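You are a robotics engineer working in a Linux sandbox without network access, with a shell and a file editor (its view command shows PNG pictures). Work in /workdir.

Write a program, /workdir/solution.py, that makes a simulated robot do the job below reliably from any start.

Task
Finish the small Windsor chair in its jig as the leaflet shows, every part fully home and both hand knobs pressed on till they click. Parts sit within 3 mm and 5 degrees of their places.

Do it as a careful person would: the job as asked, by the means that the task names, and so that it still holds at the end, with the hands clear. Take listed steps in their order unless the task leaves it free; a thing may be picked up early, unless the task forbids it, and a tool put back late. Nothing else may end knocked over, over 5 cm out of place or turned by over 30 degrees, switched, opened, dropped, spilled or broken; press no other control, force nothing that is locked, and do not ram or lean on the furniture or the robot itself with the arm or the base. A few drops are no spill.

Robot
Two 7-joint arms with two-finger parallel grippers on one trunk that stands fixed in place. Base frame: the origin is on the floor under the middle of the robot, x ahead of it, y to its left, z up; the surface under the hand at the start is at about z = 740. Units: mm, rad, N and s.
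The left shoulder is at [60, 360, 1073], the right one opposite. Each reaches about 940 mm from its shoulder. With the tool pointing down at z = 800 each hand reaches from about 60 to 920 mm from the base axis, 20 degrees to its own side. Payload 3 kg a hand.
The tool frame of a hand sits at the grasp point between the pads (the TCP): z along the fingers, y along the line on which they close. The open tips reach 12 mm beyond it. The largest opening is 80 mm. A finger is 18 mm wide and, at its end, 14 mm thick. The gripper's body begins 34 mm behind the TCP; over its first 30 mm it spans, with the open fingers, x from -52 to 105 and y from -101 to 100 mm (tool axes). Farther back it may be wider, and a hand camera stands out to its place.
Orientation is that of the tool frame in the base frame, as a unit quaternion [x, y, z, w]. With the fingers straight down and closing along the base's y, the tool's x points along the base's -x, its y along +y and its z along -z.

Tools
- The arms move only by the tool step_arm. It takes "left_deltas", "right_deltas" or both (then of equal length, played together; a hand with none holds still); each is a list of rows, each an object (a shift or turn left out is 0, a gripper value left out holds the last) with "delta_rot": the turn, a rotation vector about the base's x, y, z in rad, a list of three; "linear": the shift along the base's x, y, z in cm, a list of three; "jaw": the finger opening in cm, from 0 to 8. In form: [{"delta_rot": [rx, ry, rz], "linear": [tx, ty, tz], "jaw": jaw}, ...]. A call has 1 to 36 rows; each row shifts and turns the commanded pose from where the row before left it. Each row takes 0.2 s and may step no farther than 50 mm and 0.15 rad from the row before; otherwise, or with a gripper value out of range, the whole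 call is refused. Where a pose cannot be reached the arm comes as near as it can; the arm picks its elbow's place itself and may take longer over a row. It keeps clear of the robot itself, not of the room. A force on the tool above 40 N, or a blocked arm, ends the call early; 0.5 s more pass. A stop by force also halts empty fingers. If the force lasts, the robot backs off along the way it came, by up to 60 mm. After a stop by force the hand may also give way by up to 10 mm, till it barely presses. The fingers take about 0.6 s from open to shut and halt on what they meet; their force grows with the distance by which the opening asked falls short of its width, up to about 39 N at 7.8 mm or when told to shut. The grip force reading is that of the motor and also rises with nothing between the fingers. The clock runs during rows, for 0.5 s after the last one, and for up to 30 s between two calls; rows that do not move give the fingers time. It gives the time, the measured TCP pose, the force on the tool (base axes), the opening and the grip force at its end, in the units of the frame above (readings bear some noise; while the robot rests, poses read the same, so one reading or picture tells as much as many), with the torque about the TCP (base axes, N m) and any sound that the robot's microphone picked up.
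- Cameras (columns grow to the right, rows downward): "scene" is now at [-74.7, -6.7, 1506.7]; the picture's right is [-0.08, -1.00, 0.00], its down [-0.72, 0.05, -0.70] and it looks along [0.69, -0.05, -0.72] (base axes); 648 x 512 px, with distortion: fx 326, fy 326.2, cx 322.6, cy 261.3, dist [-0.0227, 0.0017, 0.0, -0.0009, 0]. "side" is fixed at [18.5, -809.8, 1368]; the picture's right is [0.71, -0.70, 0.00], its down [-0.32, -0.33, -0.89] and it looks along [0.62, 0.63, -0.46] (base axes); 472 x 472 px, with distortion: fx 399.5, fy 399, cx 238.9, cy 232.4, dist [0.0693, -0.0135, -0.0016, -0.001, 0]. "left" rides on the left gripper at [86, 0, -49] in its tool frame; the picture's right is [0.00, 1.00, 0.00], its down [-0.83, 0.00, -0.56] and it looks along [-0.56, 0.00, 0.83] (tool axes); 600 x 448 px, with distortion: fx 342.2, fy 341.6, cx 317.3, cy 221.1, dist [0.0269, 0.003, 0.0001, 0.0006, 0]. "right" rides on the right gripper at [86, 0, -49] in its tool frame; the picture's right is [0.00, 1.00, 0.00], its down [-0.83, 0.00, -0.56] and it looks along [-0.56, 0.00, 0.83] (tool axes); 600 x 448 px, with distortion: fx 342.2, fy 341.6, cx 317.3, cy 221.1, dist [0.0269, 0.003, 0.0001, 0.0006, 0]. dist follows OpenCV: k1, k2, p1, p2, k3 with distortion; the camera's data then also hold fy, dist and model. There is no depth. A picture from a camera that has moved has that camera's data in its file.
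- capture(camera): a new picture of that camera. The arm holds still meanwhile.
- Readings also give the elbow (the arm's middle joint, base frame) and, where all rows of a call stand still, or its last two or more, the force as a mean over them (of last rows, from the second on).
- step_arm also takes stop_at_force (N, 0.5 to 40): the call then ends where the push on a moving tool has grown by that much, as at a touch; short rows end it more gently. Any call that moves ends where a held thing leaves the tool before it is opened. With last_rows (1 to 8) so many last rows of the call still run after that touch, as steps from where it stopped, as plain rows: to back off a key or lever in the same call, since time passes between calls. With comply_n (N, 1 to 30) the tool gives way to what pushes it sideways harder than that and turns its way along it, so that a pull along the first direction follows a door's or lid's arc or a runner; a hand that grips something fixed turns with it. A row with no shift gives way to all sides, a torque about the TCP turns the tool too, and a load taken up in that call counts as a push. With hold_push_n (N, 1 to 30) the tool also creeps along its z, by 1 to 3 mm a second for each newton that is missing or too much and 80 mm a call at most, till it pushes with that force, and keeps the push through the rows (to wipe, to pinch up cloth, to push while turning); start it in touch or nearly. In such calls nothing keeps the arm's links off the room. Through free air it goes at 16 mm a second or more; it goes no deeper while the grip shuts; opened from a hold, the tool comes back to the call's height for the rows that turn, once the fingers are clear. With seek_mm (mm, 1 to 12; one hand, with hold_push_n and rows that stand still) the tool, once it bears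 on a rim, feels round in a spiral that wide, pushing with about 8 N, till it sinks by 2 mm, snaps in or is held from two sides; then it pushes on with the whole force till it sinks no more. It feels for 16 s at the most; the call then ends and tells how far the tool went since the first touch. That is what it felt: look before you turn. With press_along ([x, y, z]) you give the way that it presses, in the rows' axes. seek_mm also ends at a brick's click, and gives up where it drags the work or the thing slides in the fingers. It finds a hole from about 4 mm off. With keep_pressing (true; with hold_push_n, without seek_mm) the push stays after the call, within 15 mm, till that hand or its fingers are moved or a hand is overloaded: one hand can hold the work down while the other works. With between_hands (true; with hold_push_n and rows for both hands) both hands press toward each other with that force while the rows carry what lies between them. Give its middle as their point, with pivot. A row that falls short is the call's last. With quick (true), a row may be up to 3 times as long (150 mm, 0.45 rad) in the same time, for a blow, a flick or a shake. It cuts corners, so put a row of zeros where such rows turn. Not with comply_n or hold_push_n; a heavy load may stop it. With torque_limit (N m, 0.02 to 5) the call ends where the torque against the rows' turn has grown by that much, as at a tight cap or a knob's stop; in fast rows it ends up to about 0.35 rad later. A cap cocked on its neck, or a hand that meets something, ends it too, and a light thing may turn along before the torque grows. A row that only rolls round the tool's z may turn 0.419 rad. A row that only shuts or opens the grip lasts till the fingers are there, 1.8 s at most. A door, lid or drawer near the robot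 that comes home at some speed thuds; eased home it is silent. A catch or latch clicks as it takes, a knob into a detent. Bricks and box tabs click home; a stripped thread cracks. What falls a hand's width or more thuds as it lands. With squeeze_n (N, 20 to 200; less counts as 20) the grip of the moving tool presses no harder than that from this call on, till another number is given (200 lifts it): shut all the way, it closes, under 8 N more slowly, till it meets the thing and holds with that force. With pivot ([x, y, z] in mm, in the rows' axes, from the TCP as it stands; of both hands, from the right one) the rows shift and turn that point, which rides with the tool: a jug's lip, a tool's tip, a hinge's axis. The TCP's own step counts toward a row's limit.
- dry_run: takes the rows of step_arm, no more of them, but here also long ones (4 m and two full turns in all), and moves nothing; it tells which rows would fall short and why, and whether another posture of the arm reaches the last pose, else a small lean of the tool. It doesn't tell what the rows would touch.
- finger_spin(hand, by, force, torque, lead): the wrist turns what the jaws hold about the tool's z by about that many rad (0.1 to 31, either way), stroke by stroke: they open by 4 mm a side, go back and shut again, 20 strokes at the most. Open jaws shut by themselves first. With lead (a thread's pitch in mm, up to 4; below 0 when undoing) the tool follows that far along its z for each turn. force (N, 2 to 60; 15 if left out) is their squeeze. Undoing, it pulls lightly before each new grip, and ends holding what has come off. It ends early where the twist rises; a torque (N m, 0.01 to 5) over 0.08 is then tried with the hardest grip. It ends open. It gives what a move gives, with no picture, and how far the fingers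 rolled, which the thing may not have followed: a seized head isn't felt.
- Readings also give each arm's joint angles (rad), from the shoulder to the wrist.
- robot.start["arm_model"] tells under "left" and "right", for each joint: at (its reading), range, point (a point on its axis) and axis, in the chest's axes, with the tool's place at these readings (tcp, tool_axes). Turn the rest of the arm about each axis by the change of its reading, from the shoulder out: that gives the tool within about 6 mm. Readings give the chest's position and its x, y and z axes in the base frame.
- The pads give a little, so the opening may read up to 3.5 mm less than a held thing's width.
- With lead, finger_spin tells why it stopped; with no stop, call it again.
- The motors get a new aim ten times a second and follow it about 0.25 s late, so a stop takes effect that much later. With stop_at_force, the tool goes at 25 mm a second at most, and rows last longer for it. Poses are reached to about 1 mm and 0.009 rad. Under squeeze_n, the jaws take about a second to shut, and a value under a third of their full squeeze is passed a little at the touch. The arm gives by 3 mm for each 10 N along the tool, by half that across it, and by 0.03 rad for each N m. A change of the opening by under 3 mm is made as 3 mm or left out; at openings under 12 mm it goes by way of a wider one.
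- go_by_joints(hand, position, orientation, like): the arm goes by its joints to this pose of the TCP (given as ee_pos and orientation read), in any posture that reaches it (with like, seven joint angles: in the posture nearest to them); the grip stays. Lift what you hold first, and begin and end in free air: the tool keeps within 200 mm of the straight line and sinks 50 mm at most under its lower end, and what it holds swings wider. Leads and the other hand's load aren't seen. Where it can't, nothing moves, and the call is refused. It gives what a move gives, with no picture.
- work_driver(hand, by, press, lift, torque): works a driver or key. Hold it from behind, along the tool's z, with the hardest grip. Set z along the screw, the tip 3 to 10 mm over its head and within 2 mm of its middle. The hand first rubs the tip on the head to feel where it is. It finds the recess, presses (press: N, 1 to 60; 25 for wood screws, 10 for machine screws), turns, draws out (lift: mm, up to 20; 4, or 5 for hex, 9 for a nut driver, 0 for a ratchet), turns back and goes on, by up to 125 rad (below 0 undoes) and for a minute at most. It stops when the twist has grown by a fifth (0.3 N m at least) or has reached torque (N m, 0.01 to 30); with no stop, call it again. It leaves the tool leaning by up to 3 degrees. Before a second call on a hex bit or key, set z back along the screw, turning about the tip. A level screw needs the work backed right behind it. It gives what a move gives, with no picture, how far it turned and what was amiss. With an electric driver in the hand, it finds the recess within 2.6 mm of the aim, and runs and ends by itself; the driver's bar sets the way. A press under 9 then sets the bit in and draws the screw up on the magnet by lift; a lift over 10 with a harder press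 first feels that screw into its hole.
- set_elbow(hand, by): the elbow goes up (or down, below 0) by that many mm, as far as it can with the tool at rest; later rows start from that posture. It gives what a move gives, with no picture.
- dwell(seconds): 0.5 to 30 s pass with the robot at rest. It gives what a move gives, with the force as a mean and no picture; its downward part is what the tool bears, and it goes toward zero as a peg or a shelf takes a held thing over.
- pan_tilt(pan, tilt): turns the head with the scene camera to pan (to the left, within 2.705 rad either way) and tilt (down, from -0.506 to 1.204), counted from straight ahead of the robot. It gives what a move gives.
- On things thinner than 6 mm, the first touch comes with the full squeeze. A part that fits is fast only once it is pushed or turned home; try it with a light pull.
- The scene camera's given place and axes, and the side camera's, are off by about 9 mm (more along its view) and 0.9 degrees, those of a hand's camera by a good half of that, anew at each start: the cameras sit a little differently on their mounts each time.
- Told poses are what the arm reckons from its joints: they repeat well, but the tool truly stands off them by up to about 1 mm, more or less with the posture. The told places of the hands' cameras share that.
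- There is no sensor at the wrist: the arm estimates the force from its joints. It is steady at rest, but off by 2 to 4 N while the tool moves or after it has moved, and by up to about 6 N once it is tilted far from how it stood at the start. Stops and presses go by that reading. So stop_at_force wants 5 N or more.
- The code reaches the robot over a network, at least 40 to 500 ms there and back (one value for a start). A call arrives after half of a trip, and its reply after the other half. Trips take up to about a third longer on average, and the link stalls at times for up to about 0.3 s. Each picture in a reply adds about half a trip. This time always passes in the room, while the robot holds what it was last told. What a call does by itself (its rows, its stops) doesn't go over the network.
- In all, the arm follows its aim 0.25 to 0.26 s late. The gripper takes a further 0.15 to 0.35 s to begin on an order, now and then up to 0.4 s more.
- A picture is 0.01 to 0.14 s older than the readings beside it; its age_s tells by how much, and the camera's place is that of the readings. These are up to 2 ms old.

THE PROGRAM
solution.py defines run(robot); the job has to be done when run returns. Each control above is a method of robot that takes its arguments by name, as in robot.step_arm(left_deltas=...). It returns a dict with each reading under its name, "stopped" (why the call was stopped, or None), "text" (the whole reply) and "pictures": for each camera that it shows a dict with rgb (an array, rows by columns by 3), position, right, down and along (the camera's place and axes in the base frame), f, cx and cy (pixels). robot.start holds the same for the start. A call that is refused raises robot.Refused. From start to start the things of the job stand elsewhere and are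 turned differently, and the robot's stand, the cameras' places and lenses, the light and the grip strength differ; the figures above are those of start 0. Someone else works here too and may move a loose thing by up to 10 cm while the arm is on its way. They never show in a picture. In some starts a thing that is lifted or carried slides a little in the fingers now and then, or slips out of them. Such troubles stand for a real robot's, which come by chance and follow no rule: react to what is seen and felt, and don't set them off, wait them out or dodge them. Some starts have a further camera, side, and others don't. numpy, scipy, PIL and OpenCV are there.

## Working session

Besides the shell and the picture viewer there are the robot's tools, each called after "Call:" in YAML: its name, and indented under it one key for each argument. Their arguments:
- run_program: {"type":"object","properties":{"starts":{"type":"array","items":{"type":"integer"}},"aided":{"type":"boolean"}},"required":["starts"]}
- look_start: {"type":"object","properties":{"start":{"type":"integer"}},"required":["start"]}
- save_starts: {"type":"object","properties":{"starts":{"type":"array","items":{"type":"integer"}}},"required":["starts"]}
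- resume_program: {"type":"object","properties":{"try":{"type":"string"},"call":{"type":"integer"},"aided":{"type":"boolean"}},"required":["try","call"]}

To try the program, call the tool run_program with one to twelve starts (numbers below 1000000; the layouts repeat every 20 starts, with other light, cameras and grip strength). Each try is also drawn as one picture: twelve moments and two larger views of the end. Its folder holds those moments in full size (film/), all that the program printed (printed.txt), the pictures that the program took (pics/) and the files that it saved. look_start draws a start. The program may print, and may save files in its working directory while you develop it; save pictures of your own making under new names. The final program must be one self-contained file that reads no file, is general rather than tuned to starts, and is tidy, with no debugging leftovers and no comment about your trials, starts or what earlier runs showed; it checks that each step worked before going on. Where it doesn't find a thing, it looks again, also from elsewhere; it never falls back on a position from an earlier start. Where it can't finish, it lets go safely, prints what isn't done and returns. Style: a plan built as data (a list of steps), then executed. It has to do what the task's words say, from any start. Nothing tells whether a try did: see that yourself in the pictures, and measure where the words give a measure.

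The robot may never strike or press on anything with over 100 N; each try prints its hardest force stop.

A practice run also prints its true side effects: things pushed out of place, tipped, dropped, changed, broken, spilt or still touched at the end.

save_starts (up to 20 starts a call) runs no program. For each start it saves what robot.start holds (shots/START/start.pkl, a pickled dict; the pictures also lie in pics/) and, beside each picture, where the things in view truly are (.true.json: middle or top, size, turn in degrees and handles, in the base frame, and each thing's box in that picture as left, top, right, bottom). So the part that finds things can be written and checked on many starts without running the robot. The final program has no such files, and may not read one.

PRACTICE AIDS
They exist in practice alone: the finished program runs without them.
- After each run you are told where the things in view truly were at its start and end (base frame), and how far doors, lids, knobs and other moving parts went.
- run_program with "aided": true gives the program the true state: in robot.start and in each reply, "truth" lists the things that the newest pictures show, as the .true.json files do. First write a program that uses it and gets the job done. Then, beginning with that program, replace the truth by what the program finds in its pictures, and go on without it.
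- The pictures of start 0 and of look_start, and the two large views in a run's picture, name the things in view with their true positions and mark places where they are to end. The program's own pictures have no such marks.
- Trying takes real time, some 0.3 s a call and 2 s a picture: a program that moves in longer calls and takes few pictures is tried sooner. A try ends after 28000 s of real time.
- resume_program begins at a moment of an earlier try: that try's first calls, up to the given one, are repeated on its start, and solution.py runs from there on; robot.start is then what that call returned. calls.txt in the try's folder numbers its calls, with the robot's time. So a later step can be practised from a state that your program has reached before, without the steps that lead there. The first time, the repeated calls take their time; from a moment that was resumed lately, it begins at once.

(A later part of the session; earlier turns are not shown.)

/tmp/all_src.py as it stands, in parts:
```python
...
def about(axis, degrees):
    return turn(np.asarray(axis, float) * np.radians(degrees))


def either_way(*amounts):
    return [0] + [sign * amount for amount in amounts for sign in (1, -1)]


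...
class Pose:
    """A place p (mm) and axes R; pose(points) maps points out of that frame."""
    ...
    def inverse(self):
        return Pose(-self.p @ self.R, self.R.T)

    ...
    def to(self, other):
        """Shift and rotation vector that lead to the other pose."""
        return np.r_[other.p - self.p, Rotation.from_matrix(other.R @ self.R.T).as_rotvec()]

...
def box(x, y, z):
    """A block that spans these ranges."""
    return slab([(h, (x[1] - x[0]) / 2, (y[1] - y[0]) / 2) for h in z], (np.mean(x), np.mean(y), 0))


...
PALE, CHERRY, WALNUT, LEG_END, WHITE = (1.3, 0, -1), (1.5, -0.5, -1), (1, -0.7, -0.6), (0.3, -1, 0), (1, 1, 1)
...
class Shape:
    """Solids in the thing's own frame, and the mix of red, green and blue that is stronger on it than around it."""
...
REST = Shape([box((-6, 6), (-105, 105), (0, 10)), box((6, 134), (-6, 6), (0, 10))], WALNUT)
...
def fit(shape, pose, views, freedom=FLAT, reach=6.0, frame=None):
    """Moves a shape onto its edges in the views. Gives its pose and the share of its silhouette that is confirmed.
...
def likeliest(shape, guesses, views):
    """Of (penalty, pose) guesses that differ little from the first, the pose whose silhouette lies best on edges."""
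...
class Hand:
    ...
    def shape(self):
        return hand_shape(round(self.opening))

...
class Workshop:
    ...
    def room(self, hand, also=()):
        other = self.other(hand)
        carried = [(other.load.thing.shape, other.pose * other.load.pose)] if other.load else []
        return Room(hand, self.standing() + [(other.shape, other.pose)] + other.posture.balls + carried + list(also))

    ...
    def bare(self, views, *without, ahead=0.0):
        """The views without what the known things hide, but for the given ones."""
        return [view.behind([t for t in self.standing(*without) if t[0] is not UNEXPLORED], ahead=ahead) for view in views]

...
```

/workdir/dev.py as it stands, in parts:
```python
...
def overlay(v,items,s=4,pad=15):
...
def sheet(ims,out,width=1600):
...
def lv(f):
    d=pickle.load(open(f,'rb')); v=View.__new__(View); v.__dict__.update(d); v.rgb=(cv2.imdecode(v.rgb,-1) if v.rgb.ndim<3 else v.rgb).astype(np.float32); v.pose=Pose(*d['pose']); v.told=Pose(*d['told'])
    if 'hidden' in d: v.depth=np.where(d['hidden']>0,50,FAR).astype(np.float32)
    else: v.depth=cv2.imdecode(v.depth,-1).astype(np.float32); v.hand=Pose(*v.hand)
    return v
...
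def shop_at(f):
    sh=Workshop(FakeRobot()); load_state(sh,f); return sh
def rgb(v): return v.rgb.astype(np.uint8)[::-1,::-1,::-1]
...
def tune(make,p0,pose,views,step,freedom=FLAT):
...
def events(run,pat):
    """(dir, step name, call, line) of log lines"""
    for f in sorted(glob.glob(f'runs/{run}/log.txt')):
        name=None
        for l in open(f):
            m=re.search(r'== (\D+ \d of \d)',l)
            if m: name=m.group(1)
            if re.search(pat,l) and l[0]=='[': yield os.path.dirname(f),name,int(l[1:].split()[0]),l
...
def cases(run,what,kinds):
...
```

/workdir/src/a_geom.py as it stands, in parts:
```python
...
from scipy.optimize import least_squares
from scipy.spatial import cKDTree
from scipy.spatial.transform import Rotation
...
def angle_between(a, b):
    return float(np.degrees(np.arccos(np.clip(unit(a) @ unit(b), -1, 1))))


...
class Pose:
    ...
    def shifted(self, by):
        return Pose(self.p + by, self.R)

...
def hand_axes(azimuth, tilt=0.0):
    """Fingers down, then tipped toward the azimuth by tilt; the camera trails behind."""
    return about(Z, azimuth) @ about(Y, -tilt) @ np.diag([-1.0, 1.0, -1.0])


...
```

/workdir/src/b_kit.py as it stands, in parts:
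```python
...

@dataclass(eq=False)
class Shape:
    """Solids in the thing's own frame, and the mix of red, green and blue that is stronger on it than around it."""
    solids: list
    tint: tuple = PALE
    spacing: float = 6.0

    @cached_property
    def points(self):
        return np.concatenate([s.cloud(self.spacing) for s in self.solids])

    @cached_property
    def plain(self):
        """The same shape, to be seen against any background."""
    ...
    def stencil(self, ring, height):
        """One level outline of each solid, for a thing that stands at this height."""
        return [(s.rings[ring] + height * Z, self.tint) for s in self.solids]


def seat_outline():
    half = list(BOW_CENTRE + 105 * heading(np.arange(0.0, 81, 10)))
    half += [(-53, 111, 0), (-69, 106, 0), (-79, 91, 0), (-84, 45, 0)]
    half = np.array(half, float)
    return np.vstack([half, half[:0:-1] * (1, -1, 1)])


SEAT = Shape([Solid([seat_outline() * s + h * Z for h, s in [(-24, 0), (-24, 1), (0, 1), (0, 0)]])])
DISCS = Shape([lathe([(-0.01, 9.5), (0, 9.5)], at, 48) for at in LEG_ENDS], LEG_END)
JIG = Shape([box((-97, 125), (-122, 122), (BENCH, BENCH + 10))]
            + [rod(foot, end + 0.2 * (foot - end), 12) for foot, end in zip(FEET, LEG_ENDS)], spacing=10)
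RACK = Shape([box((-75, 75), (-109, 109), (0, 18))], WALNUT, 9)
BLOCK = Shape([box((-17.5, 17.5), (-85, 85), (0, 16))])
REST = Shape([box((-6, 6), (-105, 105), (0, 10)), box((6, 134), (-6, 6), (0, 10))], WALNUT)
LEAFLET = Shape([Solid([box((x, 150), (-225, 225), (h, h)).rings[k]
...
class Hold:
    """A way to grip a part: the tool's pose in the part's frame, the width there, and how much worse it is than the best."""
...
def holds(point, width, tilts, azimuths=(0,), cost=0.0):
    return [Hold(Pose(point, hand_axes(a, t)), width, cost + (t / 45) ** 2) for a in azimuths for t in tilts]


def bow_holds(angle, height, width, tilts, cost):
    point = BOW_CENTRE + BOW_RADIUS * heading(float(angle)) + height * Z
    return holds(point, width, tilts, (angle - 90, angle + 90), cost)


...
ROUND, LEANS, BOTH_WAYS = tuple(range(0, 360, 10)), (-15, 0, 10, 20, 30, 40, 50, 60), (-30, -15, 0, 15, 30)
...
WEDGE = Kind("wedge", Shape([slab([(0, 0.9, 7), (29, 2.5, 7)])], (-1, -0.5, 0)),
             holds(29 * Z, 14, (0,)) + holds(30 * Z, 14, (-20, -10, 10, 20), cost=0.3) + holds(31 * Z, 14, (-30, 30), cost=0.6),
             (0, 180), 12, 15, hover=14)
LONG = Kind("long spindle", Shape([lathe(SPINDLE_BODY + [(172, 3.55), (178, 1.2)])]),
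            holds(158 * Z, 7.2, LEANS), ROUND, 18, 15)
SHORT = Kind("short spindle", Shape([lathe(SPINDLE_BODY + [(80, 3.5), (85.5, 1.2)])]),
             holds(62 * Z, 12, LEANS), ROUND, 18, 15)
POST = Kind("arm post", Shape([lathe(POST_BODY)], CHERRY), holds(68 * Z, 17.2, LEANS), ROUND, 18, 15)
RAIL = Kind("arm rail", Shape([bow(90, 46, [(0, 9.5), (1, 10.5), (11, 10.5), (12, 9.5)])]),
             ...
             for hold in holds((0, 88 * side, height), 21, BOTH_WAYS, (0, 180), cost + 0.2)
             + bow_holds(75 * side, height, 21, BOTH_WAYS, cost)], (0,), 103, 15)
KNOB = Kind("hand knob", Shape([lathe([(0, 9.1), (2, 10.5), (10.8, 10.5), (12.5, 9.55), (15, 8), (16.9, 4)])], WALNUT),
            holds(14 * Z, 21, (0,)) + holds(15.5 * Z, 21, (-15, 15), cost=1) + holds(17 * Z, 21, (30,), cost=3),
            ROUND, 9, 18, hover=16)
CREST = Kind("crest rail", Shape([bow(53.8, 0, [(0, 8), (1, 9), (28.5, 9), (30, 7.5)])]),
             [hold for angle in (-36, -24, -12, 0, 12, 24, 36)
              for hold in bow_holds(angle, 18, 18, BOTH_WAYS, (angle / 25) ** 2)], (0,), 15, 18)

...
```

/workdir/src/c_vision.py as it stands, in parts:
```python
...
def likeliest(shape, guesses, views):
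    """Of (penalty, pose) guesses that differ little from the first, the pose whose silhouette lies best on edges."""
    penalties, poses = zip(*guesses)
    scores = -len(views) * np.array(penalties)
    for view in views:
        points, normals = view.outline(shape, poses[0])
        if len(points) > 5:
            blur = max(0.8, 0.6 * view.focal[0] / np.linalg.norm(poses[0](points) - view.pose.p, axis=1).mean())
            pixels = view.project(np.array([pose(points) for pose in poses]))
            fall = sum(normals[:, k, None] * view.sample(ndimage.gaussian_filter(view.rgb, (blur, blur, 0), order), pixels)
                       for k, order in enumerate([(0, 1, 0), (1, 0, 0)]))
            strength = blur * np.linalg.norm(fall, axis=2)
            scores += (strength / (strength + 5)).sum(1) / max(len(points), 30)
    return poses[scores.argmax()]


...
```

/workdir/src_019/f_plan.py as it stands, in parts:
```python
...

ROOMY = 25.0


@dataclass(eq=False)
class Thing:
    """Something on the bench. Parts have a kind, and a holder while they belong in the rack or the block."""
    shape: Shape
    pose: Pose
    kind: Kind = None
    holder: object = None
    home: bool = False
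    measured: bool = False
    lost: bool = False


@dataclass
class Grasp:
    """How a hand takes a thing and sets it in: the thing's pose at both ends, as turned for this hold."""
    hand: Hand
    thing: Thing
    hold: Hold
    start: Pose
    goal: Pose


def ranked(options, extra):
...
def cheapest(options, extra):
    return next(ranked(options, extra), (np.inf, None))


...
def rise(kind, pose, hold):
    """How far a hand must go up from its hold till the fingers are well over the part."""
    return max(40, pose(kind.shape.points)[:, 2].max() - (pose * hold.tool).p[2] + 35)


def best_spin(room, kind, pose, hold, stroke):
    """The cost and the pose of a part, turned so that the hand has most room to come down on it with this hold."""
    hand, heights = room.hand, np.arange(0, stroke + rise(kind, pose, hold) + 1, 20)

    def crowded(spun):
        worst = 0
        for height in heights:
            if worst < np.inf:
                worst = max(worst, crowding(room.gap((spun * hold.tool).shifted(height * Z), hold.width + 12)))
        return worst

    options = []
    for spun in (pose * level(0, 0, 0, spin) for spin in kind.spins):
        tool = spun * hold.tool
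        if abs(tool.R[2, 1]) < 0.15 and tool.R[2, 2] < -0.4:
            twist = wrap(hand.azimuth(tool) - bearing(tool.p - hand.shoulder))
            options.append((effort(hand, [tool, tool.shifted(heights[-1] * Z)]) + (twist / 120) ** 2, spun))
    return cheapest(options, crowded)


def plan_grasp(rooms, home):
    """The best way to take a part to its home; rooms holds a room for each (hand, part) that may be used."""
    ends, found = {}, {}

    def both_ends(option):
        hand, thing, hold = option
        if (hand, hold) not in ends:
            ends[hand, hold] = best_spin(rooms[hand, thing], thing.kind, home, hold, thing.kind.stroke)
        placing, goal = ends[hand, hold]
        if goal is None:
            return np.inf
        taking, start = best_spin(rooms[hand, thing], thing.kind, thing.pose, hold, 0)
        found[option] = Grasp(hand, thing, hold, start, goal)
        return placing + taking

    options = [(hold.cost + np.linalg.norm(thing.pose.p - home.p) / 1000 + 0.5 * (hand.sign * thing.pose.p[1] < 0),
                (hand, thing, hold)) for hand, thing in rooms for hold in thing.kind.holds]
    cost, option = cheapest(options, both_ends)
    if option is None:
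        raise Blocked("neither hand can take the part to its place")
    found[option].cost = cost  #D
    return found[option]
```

View /workdir/v/a.png

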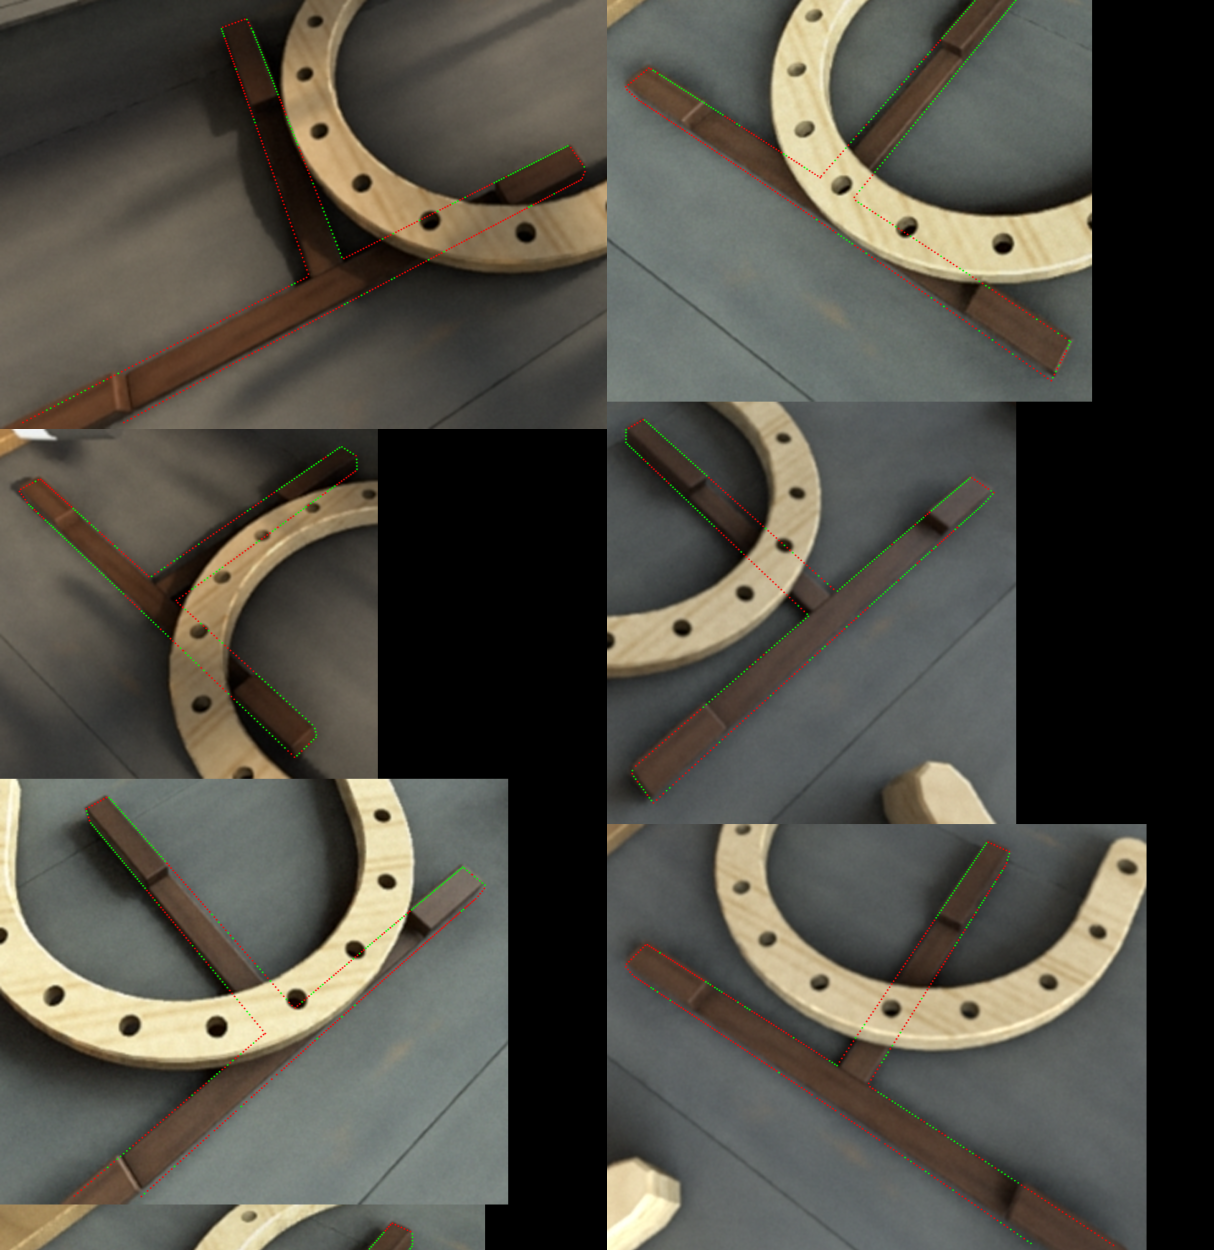

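```bash
cd /workdir && cat > t.py <<'E'
from dev import *
def make(h1,h2,w,a,b,c,d):
    return Shape([box((-w,w),(-a,a),(0,h1)),box((w,c),(-w,w),(0,h1)),box((-w,w),(a,b),(0,h2)),box((-w,w),(-b,-a),(0,h2)),box((c,d),(-w,w),(0,h2))],WALNUT)
for run in ('022_start131','022_start124'):
    sh=shop_at(sorted(glob.glob(f'runs/{run}/state0*.pkl'))[0])
    l=[l for l in open(f'runs/{run}/log.txt') if 'inspect arm rail' in l][-1]
    vs=[lv(f'runs/{run}/{tg}.pkl') for tg in re.findall(r'p\d+',l)]
    rest=[t for t in sh.things if t.shape is REST][0]
    vs=sh.bare(vs,rest)
    print(tune(make,(6,11.5,6,72,105,84,134),rest.pose,vs,(1,.7,.5,2,1,2,1)))
E
python t.py
```

```text
(array([  3.  ,   9.87,   5.75,  70.33, 104.5 ,  85.  , 135.  ]), 0.17, '[   8.6 -271.1 -135. ] yaw -0.2 lean [-0.  0.]')
(array([  4.67,  11.62,   5.75,  65.33, 105.  ,  84.  , 133.67]), 0.28, '[  -4.8 -284.3 -135. ] yaw 1.1 lean [0. 0.]')
```

```bash
cd /workdir && rm -rf src_022 && cp -r src src_022 && grep -h "in hand" runs/022*/log.txt runs/019*/log.txt | awk '{print $6}' | sort -n | awk '{a[NR]=$1} END{print NR; for(i=1;i<=14;i++) printf a[i]" "; print ""; print a[int(NR*.05)],a[int(NR*.1)],a[int(NR*.5)]}'; cat > t.py <<'E'
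from dev import *
import collections
S=collections.defaultdict(list)
for d,name,call,l in list(events('022*','in hand'))+list(events('019*','in hand')):
    S[name[:-7]].append(float(l.split()[5]))
for k,v in S.items(): print(k,len(v),np.sort(v)[:8],np.median(v))
ims=[]
for c in ('688','689'): ims.append(rgb(lv(f'runs/022_start120/p{c}.pkl')))
sheet(ims,'v/a.png')
E
python t.py
```

```text
443
0.19 0.35 0.35 0.47 0.48 0.49 0.51 0.51 0.52 0.53 0.55 0.59 0.62 0.62 
0.65 0.74 0.88
wedge 99 [0.65 0.68 0.7  0.73 0.74 0.75 0.77 0.77] 0.94
long spindle 114 [0.63 0.64 0.65 0.67 0.67 0.71 0.72 0.72] 0.885
short spindle 89 [0.55 0.64 0.69 0.69 0.7  0.72 0.73 0.74] 0.86
arm post 46 [0.49 0.71 0.76 0.77 0.77 0.78 0.78 0.79] 0.87
arm rail 24 [0.75 0.76 0.76 0.78 0.8  0.8  0.8  0.81] 0.84
hand knob 47 [0.19 0.47 0.48 0.51 0.51 0.52 0.53 0.62] 0.79
crest rail 24 [0.35 0.35 0.59 0.7  0.75 0.76 0.78 0.8 ] 0.82
```

View /workdir/v/a.png

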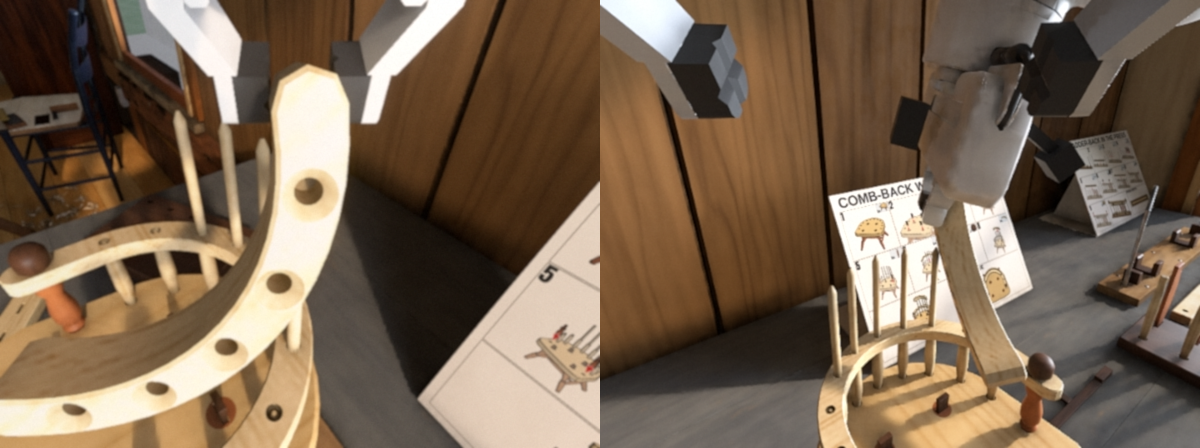

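```bash
cd /workdir && cat > t.py <<'E'
from dev import *
ims=[]
for tag,kind,tool,exp,pose,vs in cases('022_start120','hand',['CREST']):
    if '689' in tag: inside=tool.inverse()*exp
    t0=time.time(); R=[]
    for angle in range(-96,97,12):
        for slide in (0,10):
            g=tool*Pose((0,0,slide),about(Y,angle))*inside
            p,s=fit(kind.shape.plain,g,vs,(10,1.5,10,.02,.2,.02),14,tool)
            p,s=fit(kind.shape.plain,p,vs,(4,1.5,4,.02,.05,.02),6,tool)
            R.append((s,angle,slide,p))
    R.sort(key=lambda r:-r[0]); print(tag,time.time()-t0,[(round(r[0],2),r[1],r[2]) for r in R[:6]], (tool.inverse()*R[0][3]*inside.inverse()).to(Pose()))
    ims+=[overlay(v,[(kind.shape,R[0][3])],1,30) for v in vs]
sheet(ims,'v/a.png')
E
python t.py
```

```text
022:120/689 7.3479063510894775 [(0.42, -96, 0), (0.39, -96, 10), (0.38, 72, 10), (0.38, 0, 10), (0.38, -84, 10), (0.37, 84, 10)] [-0.18  1.18  0.91  0.01  1.64 -0.02]
022:120/695 7.778117418289185 [(0.49, -96, 0), (0.44, -96, 10), (0.41, -84, 0), (0.37, -84, 10), (0.36, 72, 0), (0.35, 36, 0)] [-1.42  0.85  2.25 -0.01  1.63  0.  ]
```

View /workdir/v/a.png

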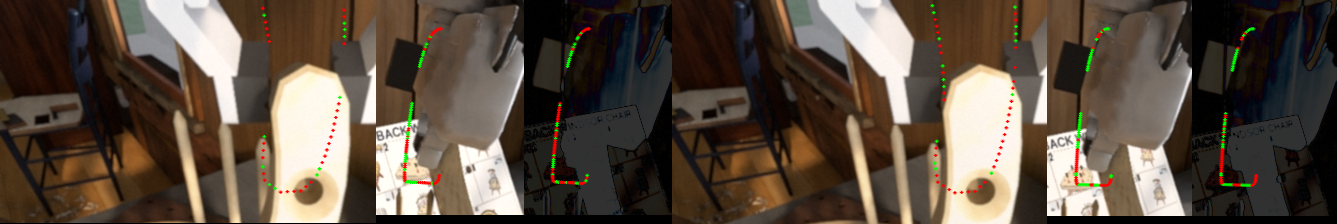

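```bash
cd /workdir && cat > t.py <<'E'
from dev import *
ims=[]
for tag,kind,tool,exp,pose,vs in cases('022_start120','hand',['CREST']):
    if '689' in tag: inside=tool.inverse()*exp
    t0=time.time(); R=[]
    for angle in range(0,110,10):
        G=[(0,tool*Pose((x,0,z),about(Y,angle+a))*inside) for x,z,a in product(either_way(2,4,6,8,10,12,14,16,18,20),either_way(2,4,6,8,10,12,14,16,18,20),either_way(2,4))]
        g=likeliest(kind.shape,G,vs)
        p,s=fit(kind.shape.plain,g,vs,(4,1.5,4,.02,.05,.02),6,tool)
        R.append((s,angle,p))
    R.sort(key=lambda r:-r[0]); print(tag,time.time()-t0,[(round(r[0],2),r[1]) for r in R[:6]], Pose().to(tool.inverse()*R[0][2]*inside.inverse()))
    ims+=[overlay(v,[(kind.shape,R[0][2])],1,30) for v in vs]
sheet(ims,'v/a.png')
E
python t.py
```

```text
Traceback (most recent call last):
  File "/workdir/t.py", line 8, in <module>
    g=likeliest(kind.shape,G,vs)
  File "/tmp/all_src.py", line 463, in likeliest
    scores += (strength / (strength + 5)).sum(1) / max(len(points), 30)
numpy._core._exceptions._UFuncOutputCastingError: Cannot cast ufunc 'add' output from dtype('float64') to dtype('int64') with casting rule 'same_kind'
```

View /workdir/v/a.png

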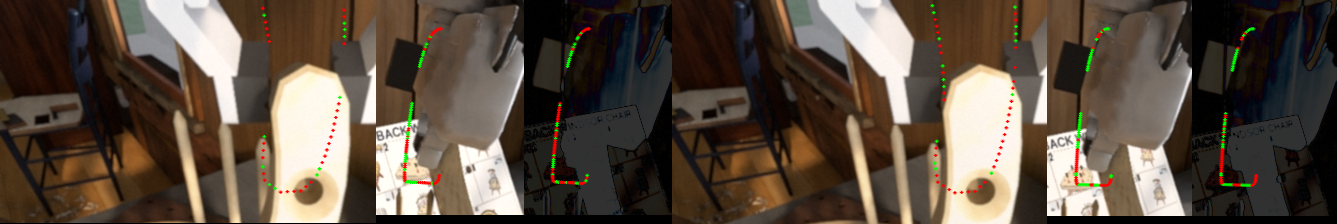

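```bash
cd /workdir && sed -i 's/scores = -len(views) \* np.array(penalties)/scores = -len(views) * np.array(penalties, float)/' src/c_vision.py && python t.py
```

```text
022:120/689 4.6133036613464355 [(0.44, 100), (0.37, 80), (0.36, 10), (0.34, 20), (0.33, 0), (0.33, 70)] [ 3.19 -1.18 -8.78 -0.02  1.84  0.  ]
022:120/695 4.49526309967041 [(0.43, 100), (0.39, 80), (0.37, 90), (0.37, 70), (0.36, 20), (0.35, 10)] [ 3.21 -0.87 -8.05 -0.02  1.84  0.01]
```

View /workdir/v/a.png

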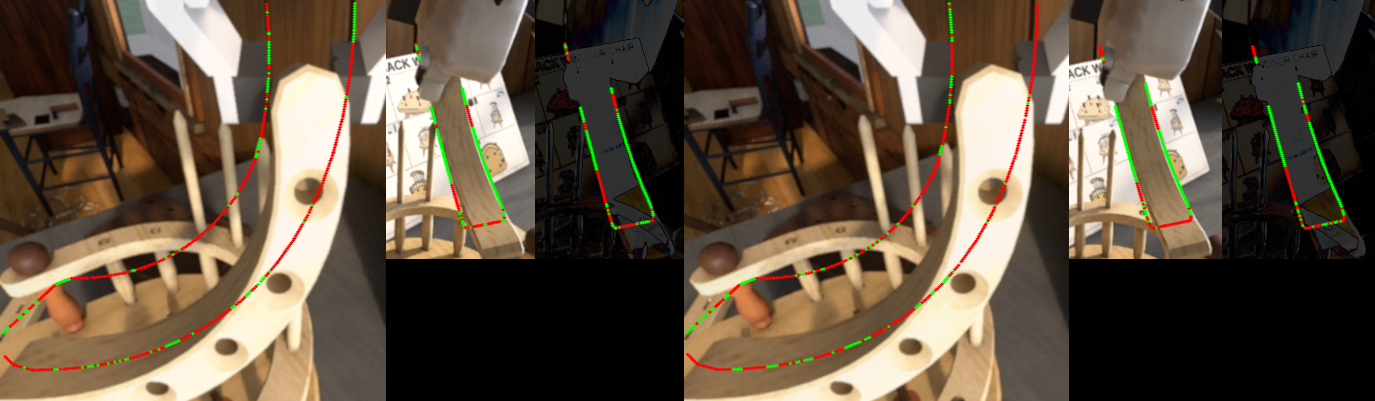

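```bash
cd /workdir && python - <<'E'
import re
def sub(f,a,b,n=1):
    s=open('src/'+f).read(); assert s.count(a)>=1,(f,a); assert n!=1 or s.count(a)==1,(f,a,s.count(a)); open('src/'+f,'w').write(s.replace(a,b))
sub('a_geom.py','from scipy.spatial import cKDTree','from scipy.spatial import Delaunay, cKDTree')
sub('b_kit.py','''        return [(s.rings[ring] + height * Z, self.tint) for s in self.solids]
''','''        return [(s.rings[ring] + height * Z, self.tint) for s in self.solids]

    @cached_property
    def lying(self):
        """The pose in which a slender thing rests on its side."""
        poses = [Pose(R=about(Y, tilt)) for tilt in np.arange(85, 95, 0.25)]
        poses = [pose.shifted(-pose(self.points)[:, 2].min() * Z) for pose in poses]
        return min(poses, key=lambda pose: pose(self.points)[:, 2].mean())

    def side_stencil(self, height):
        """The outline of such a thing when it lies at this height."""
        rings = self.solids[0].rings
        flank = rings[np.arange(len(rings)), rings[..., 1].argmax(1)]
        outline = self.lying(np.vstack([flank * (1, -1, 1), flank[::-1]]))
        return [(outline * (1, 1, 0) + (height + outline[:, 2].mean()) * Z, self.tint)]
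''')
sub('b_kit.py','''REST = Shape([box((-6, 6), (-105, 105), (0, 10)), box((6, 134), (-6, 6), (0, 10))], WALNUT)''',
'''REST = Shape([box((-6, 6), (-105, 105), (0, 5)), box((6, 134), (-6, 6), (0, 5)), box((84, 134), (-6, 6), (5, 11.5))]
             + [box((-6, 6), y, (5, 11.5)) for y in ((-105, -68), (68, 105))], WALNUT)''')
sub('b_kit.py','''@dataclass(eq=False)
class Kind:
    """A kind of part: how it looks, how it may be gripped, the turns about its z that leave it the same,
    how far it travels from first meeting the chair till it is home, the push that takes it there,
    and how high over the chair it is lined up."""
    name: str
    shape: Shape
    holds: list
    spins: tuple
    stroke: int
    push: float
    hover: float = 26.0
''','''def side_holds(lying, along, width):
    """Holds on a part that lies on its side, with the finger tips just down to the bench."""
    found = []
    for azimuth, tilt, cost in [(0, -45, 3), (0, -35, 3.5), (0, 0, 1), (180, 0, 1)]:
        axes = hand_axes(azimuth, tilt)
        tool = Pose((lying(along * Z)[0], 0, np.abs(axes[2]) @ (9, 0, 12) + 0.3), axes)
        found.append(Hold(lying.inverse() * tool, width, cost))
    return found


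@dataclass(eq=False)
class Kind:
    """A kind of part and how to handle it."""
    name: str
    shape: Shape
    holds: list
    spins: tuple            # turns about its z that leave it the same
    stroke: int             # how far it travels from first meeting the chair till it is home
    push: float             # the force that takes it there
    hover: float = 26.0     # how high over the chair it is lined up
    stands: bool = False    # whether it can rest upright on the bench
    side: float = None      # where along its z it is gripped, if it can rest on its side

    def __post_init__(self):
        if self.side:
            self.holds += side_holds(self.shape.lying, self.side, self.holds[0].width)
''')
sub('b_kit.py','(0, 180), 12, 15, hover=14)','(0, 180), 12, 15, hover=14, side=26)')
sub('b_kit.py','holds(158 * Z, 7.2, LEANS), ROUND, 18, 15)','holds(158 * Z, 7.2, LEANS), ROUND, 18, 15, side=158)')
sub('b_kit.py','holds(62 * Z, 12, LEANS), ROUND, 18, 15)','holds(62 * Z, 12, LEANS), ROUND, 18, 15, side=62)')
sub('b_kit.py','holds(68 * Z, 17.2, LEANS), ROUND, 18, 15)','holds(68 * Z, 17.2, LEANS), ROUND, 18, 15, side=71)')
sub('b_kit.py','''             + bow_holds(75 * side, height, 21, BOTH_WAYS, cost)], (0,), 103, 15)''',
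'''             + bow_holds(75 * side, height, 21, BOTH_WAYS, cost)]
            + [hold for height in (7, 13.5) for angle in either_way(25, 50)
               for hold in bow_holds(angle, height, 21, (0,), 0.5 + abs(angle) / 100)], (0,), 103, 15, stands=True)''')
sub('b_kit.py','ROUND, 9, 18, hover=16)','ROUND, 9, 18, hover=16, stands=True, side=16.5)')
sub('b_kit.py','''             [hold for angle in (-36, -24, -12, 0, 12, 24, 36)
              for hold in bow_holds(angle, 18, 18, BOTH_WAYS, (angle / 25) ** 2)], (0,), 15, 18)''',
'''             [hold for angle in either_way(12, 24, 36)
              for hold in bow_holds(angle, 18, 18, BOTH_WAYS, (angle / 15) ** 2)], (0,), 15, 18, stands=True)''')

# planner
sub('f_plan.py','''    lost: bool = False
''','''    lost: bool = False
    fallen: bool = False
    upturned: bool = False
''')
sub('f_plan.py','''    start: Pose
    goal: Pose
''','''    start: Pose
    goal: Pose
    final: bool
''')
sub('f_plan.py','''    hand, heights = room.hand, np.arange(0, stroke + rise(kind, pose, hold) + 1, 20)
''','''    hand, heights = room.hand, np.arange(0, stroke + rise(kind, pose, hold) + 1, 20)
    # A part that lies on its side is only got by touching what it lies on.
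    heights[0] = 4 * (pose.lean > 45)
''')
s=open('src/f_plan.py').read(); s=s[:s.index('def plan_grasp')]+'''class Planner:
    """Chooses among hands, parts and holds; rooms holds a room for each (hand, part) that may be used."""

    def __init__(self, rooms):
        self.rooms, self.known = rooms, {}

    def end(self, hand, thing, hold, pose, stroke=0):
        if (hand, hold, pose) not in self.known:
            self.known[hand, hold, pose] = best_spin(self.rooms[hand, thing], thing.kind, pose, hold, stroke)
        return self.known[hand, hold, pose]

    def move(self, goal, final, start=None):
        """The cost and the best grasp for taking a part to the goal, from where it is or from start."""
        grasps = {}

        def both_ends(option):
            hand, thing, hold = option
            placing, placed = self.end(hand, thing, hold, goal, thing.kind.stroke * final)
            if placed is None:
                return np.inf
            taking, taken = self.end(hand, thing, hold, start or thing.pose)
            grasps[option] = Grasp(hand, thing, hold, taken, placed, final)
            return placing + taking

        options = [(hold.cost + np.linalg.norm(thing.pose.p - goal.p) / 1000 + 0.5 * (hand.sign * thing.pose.p[1] < 0),
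                    (hand, thing, hold)) for hand, thing in self.rooms for hold in thing.kind.holds]
        cost, option = cheapest(options, both_ends)
        return cost, grasps.get(option)

    def relay(self, spots, home):
        """The cost and the best grasp for moving a part to one of the spots, from where it is then taken home."""
        def both_moves(spot):
            onward = self.move(home, True, spot)[0]
            return onward if onward == np.inf else max(AWKWARD, onward + self.move(spot, False)[0])

        cost, spot = cheapest(spots, both_moves)
        return cost, spot and self.move(spot, False)[1]
'''
s=s.replace('ROOMY = 25.0\n','ROOMY = 25.0\nAWKWARD = 5.0\n')
open('src/f_plan.py','w').write(s)
E
cat > t.py <<'E'
from dev import *
for k in (WEDGE,LONG,SHORT,POST,KNOB):
    print(k.name,k.shape.lying.p,k.shape.lying.lean,[(h.tool.p,round(angle_between(h.tool.R[:,2],-Z))) for h in k.holds[-4:-1]])
    P=k.shape.side_stencil(0)[0][0]; print('  ccw area',0.5*np.sum(P[:,0]*np.roll(P[:,1],-1)-np.roll(P[:,0],-1)*P[:,1]),P[0],P[:,:2].max(0))
E
python t.py
```

```text
wedge [0.  0.  0.9] 86.75 [(array([-12.76,   0.  ,  26.72]), 42), (array([-12.9 ,   0.  ,  26.73]), 52), (array([-9.91,  0.  , 26.56]), 87)]
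  ccw area 405.98197746699344 [0.   0.   0.87] [29.1  7. ]
long spindle [0.   0.   6.81] 91.0 [(array([-11.1 ,   0.  , 157.81]), 46), (array([-11.24,   0.  , 157.8 ]), 56), (array([ -8.25,   0.  , 157.86]), 91)]
  ccw area 1478.4547898738524 [0.   0.   5.56] [177.97   6.1 ]
short spindle [0.  0.  6.6] 90.75 [(array([-9.36,  0.  , 61.88]), 46), (array([-9.51,  0.  , 61.88]), 56), (array([-6.51,  0.  , 61.91]), 91)]
  ccw area 822.459531859448 [0.   0.   5.99] [85.49  6.1 ]
arm post [0.   0.   9.67] 90.75 [(array([-6.41,  0.  , 70.92]), 46), (array([-6.55,  0.  , 70.91]), 56), (array([-3.56,  0.  , 70.95]), 91)]
  ccw area 1229.4646597551719 [0.   0.   9.08] [94.99  9.1 ]
hand knob [ 0.   0.  10.5] 89.99999999999999 [(array([-4.65,  0.  , 16.5 ]), 45), (array([-4.79,  0.  , 16.5 ]), 55), (array([-1.8,  0. , 16.5]), 90)]
  ccw area 324.76 [ 0.   0.  10.5] [16.9 10.5]
```

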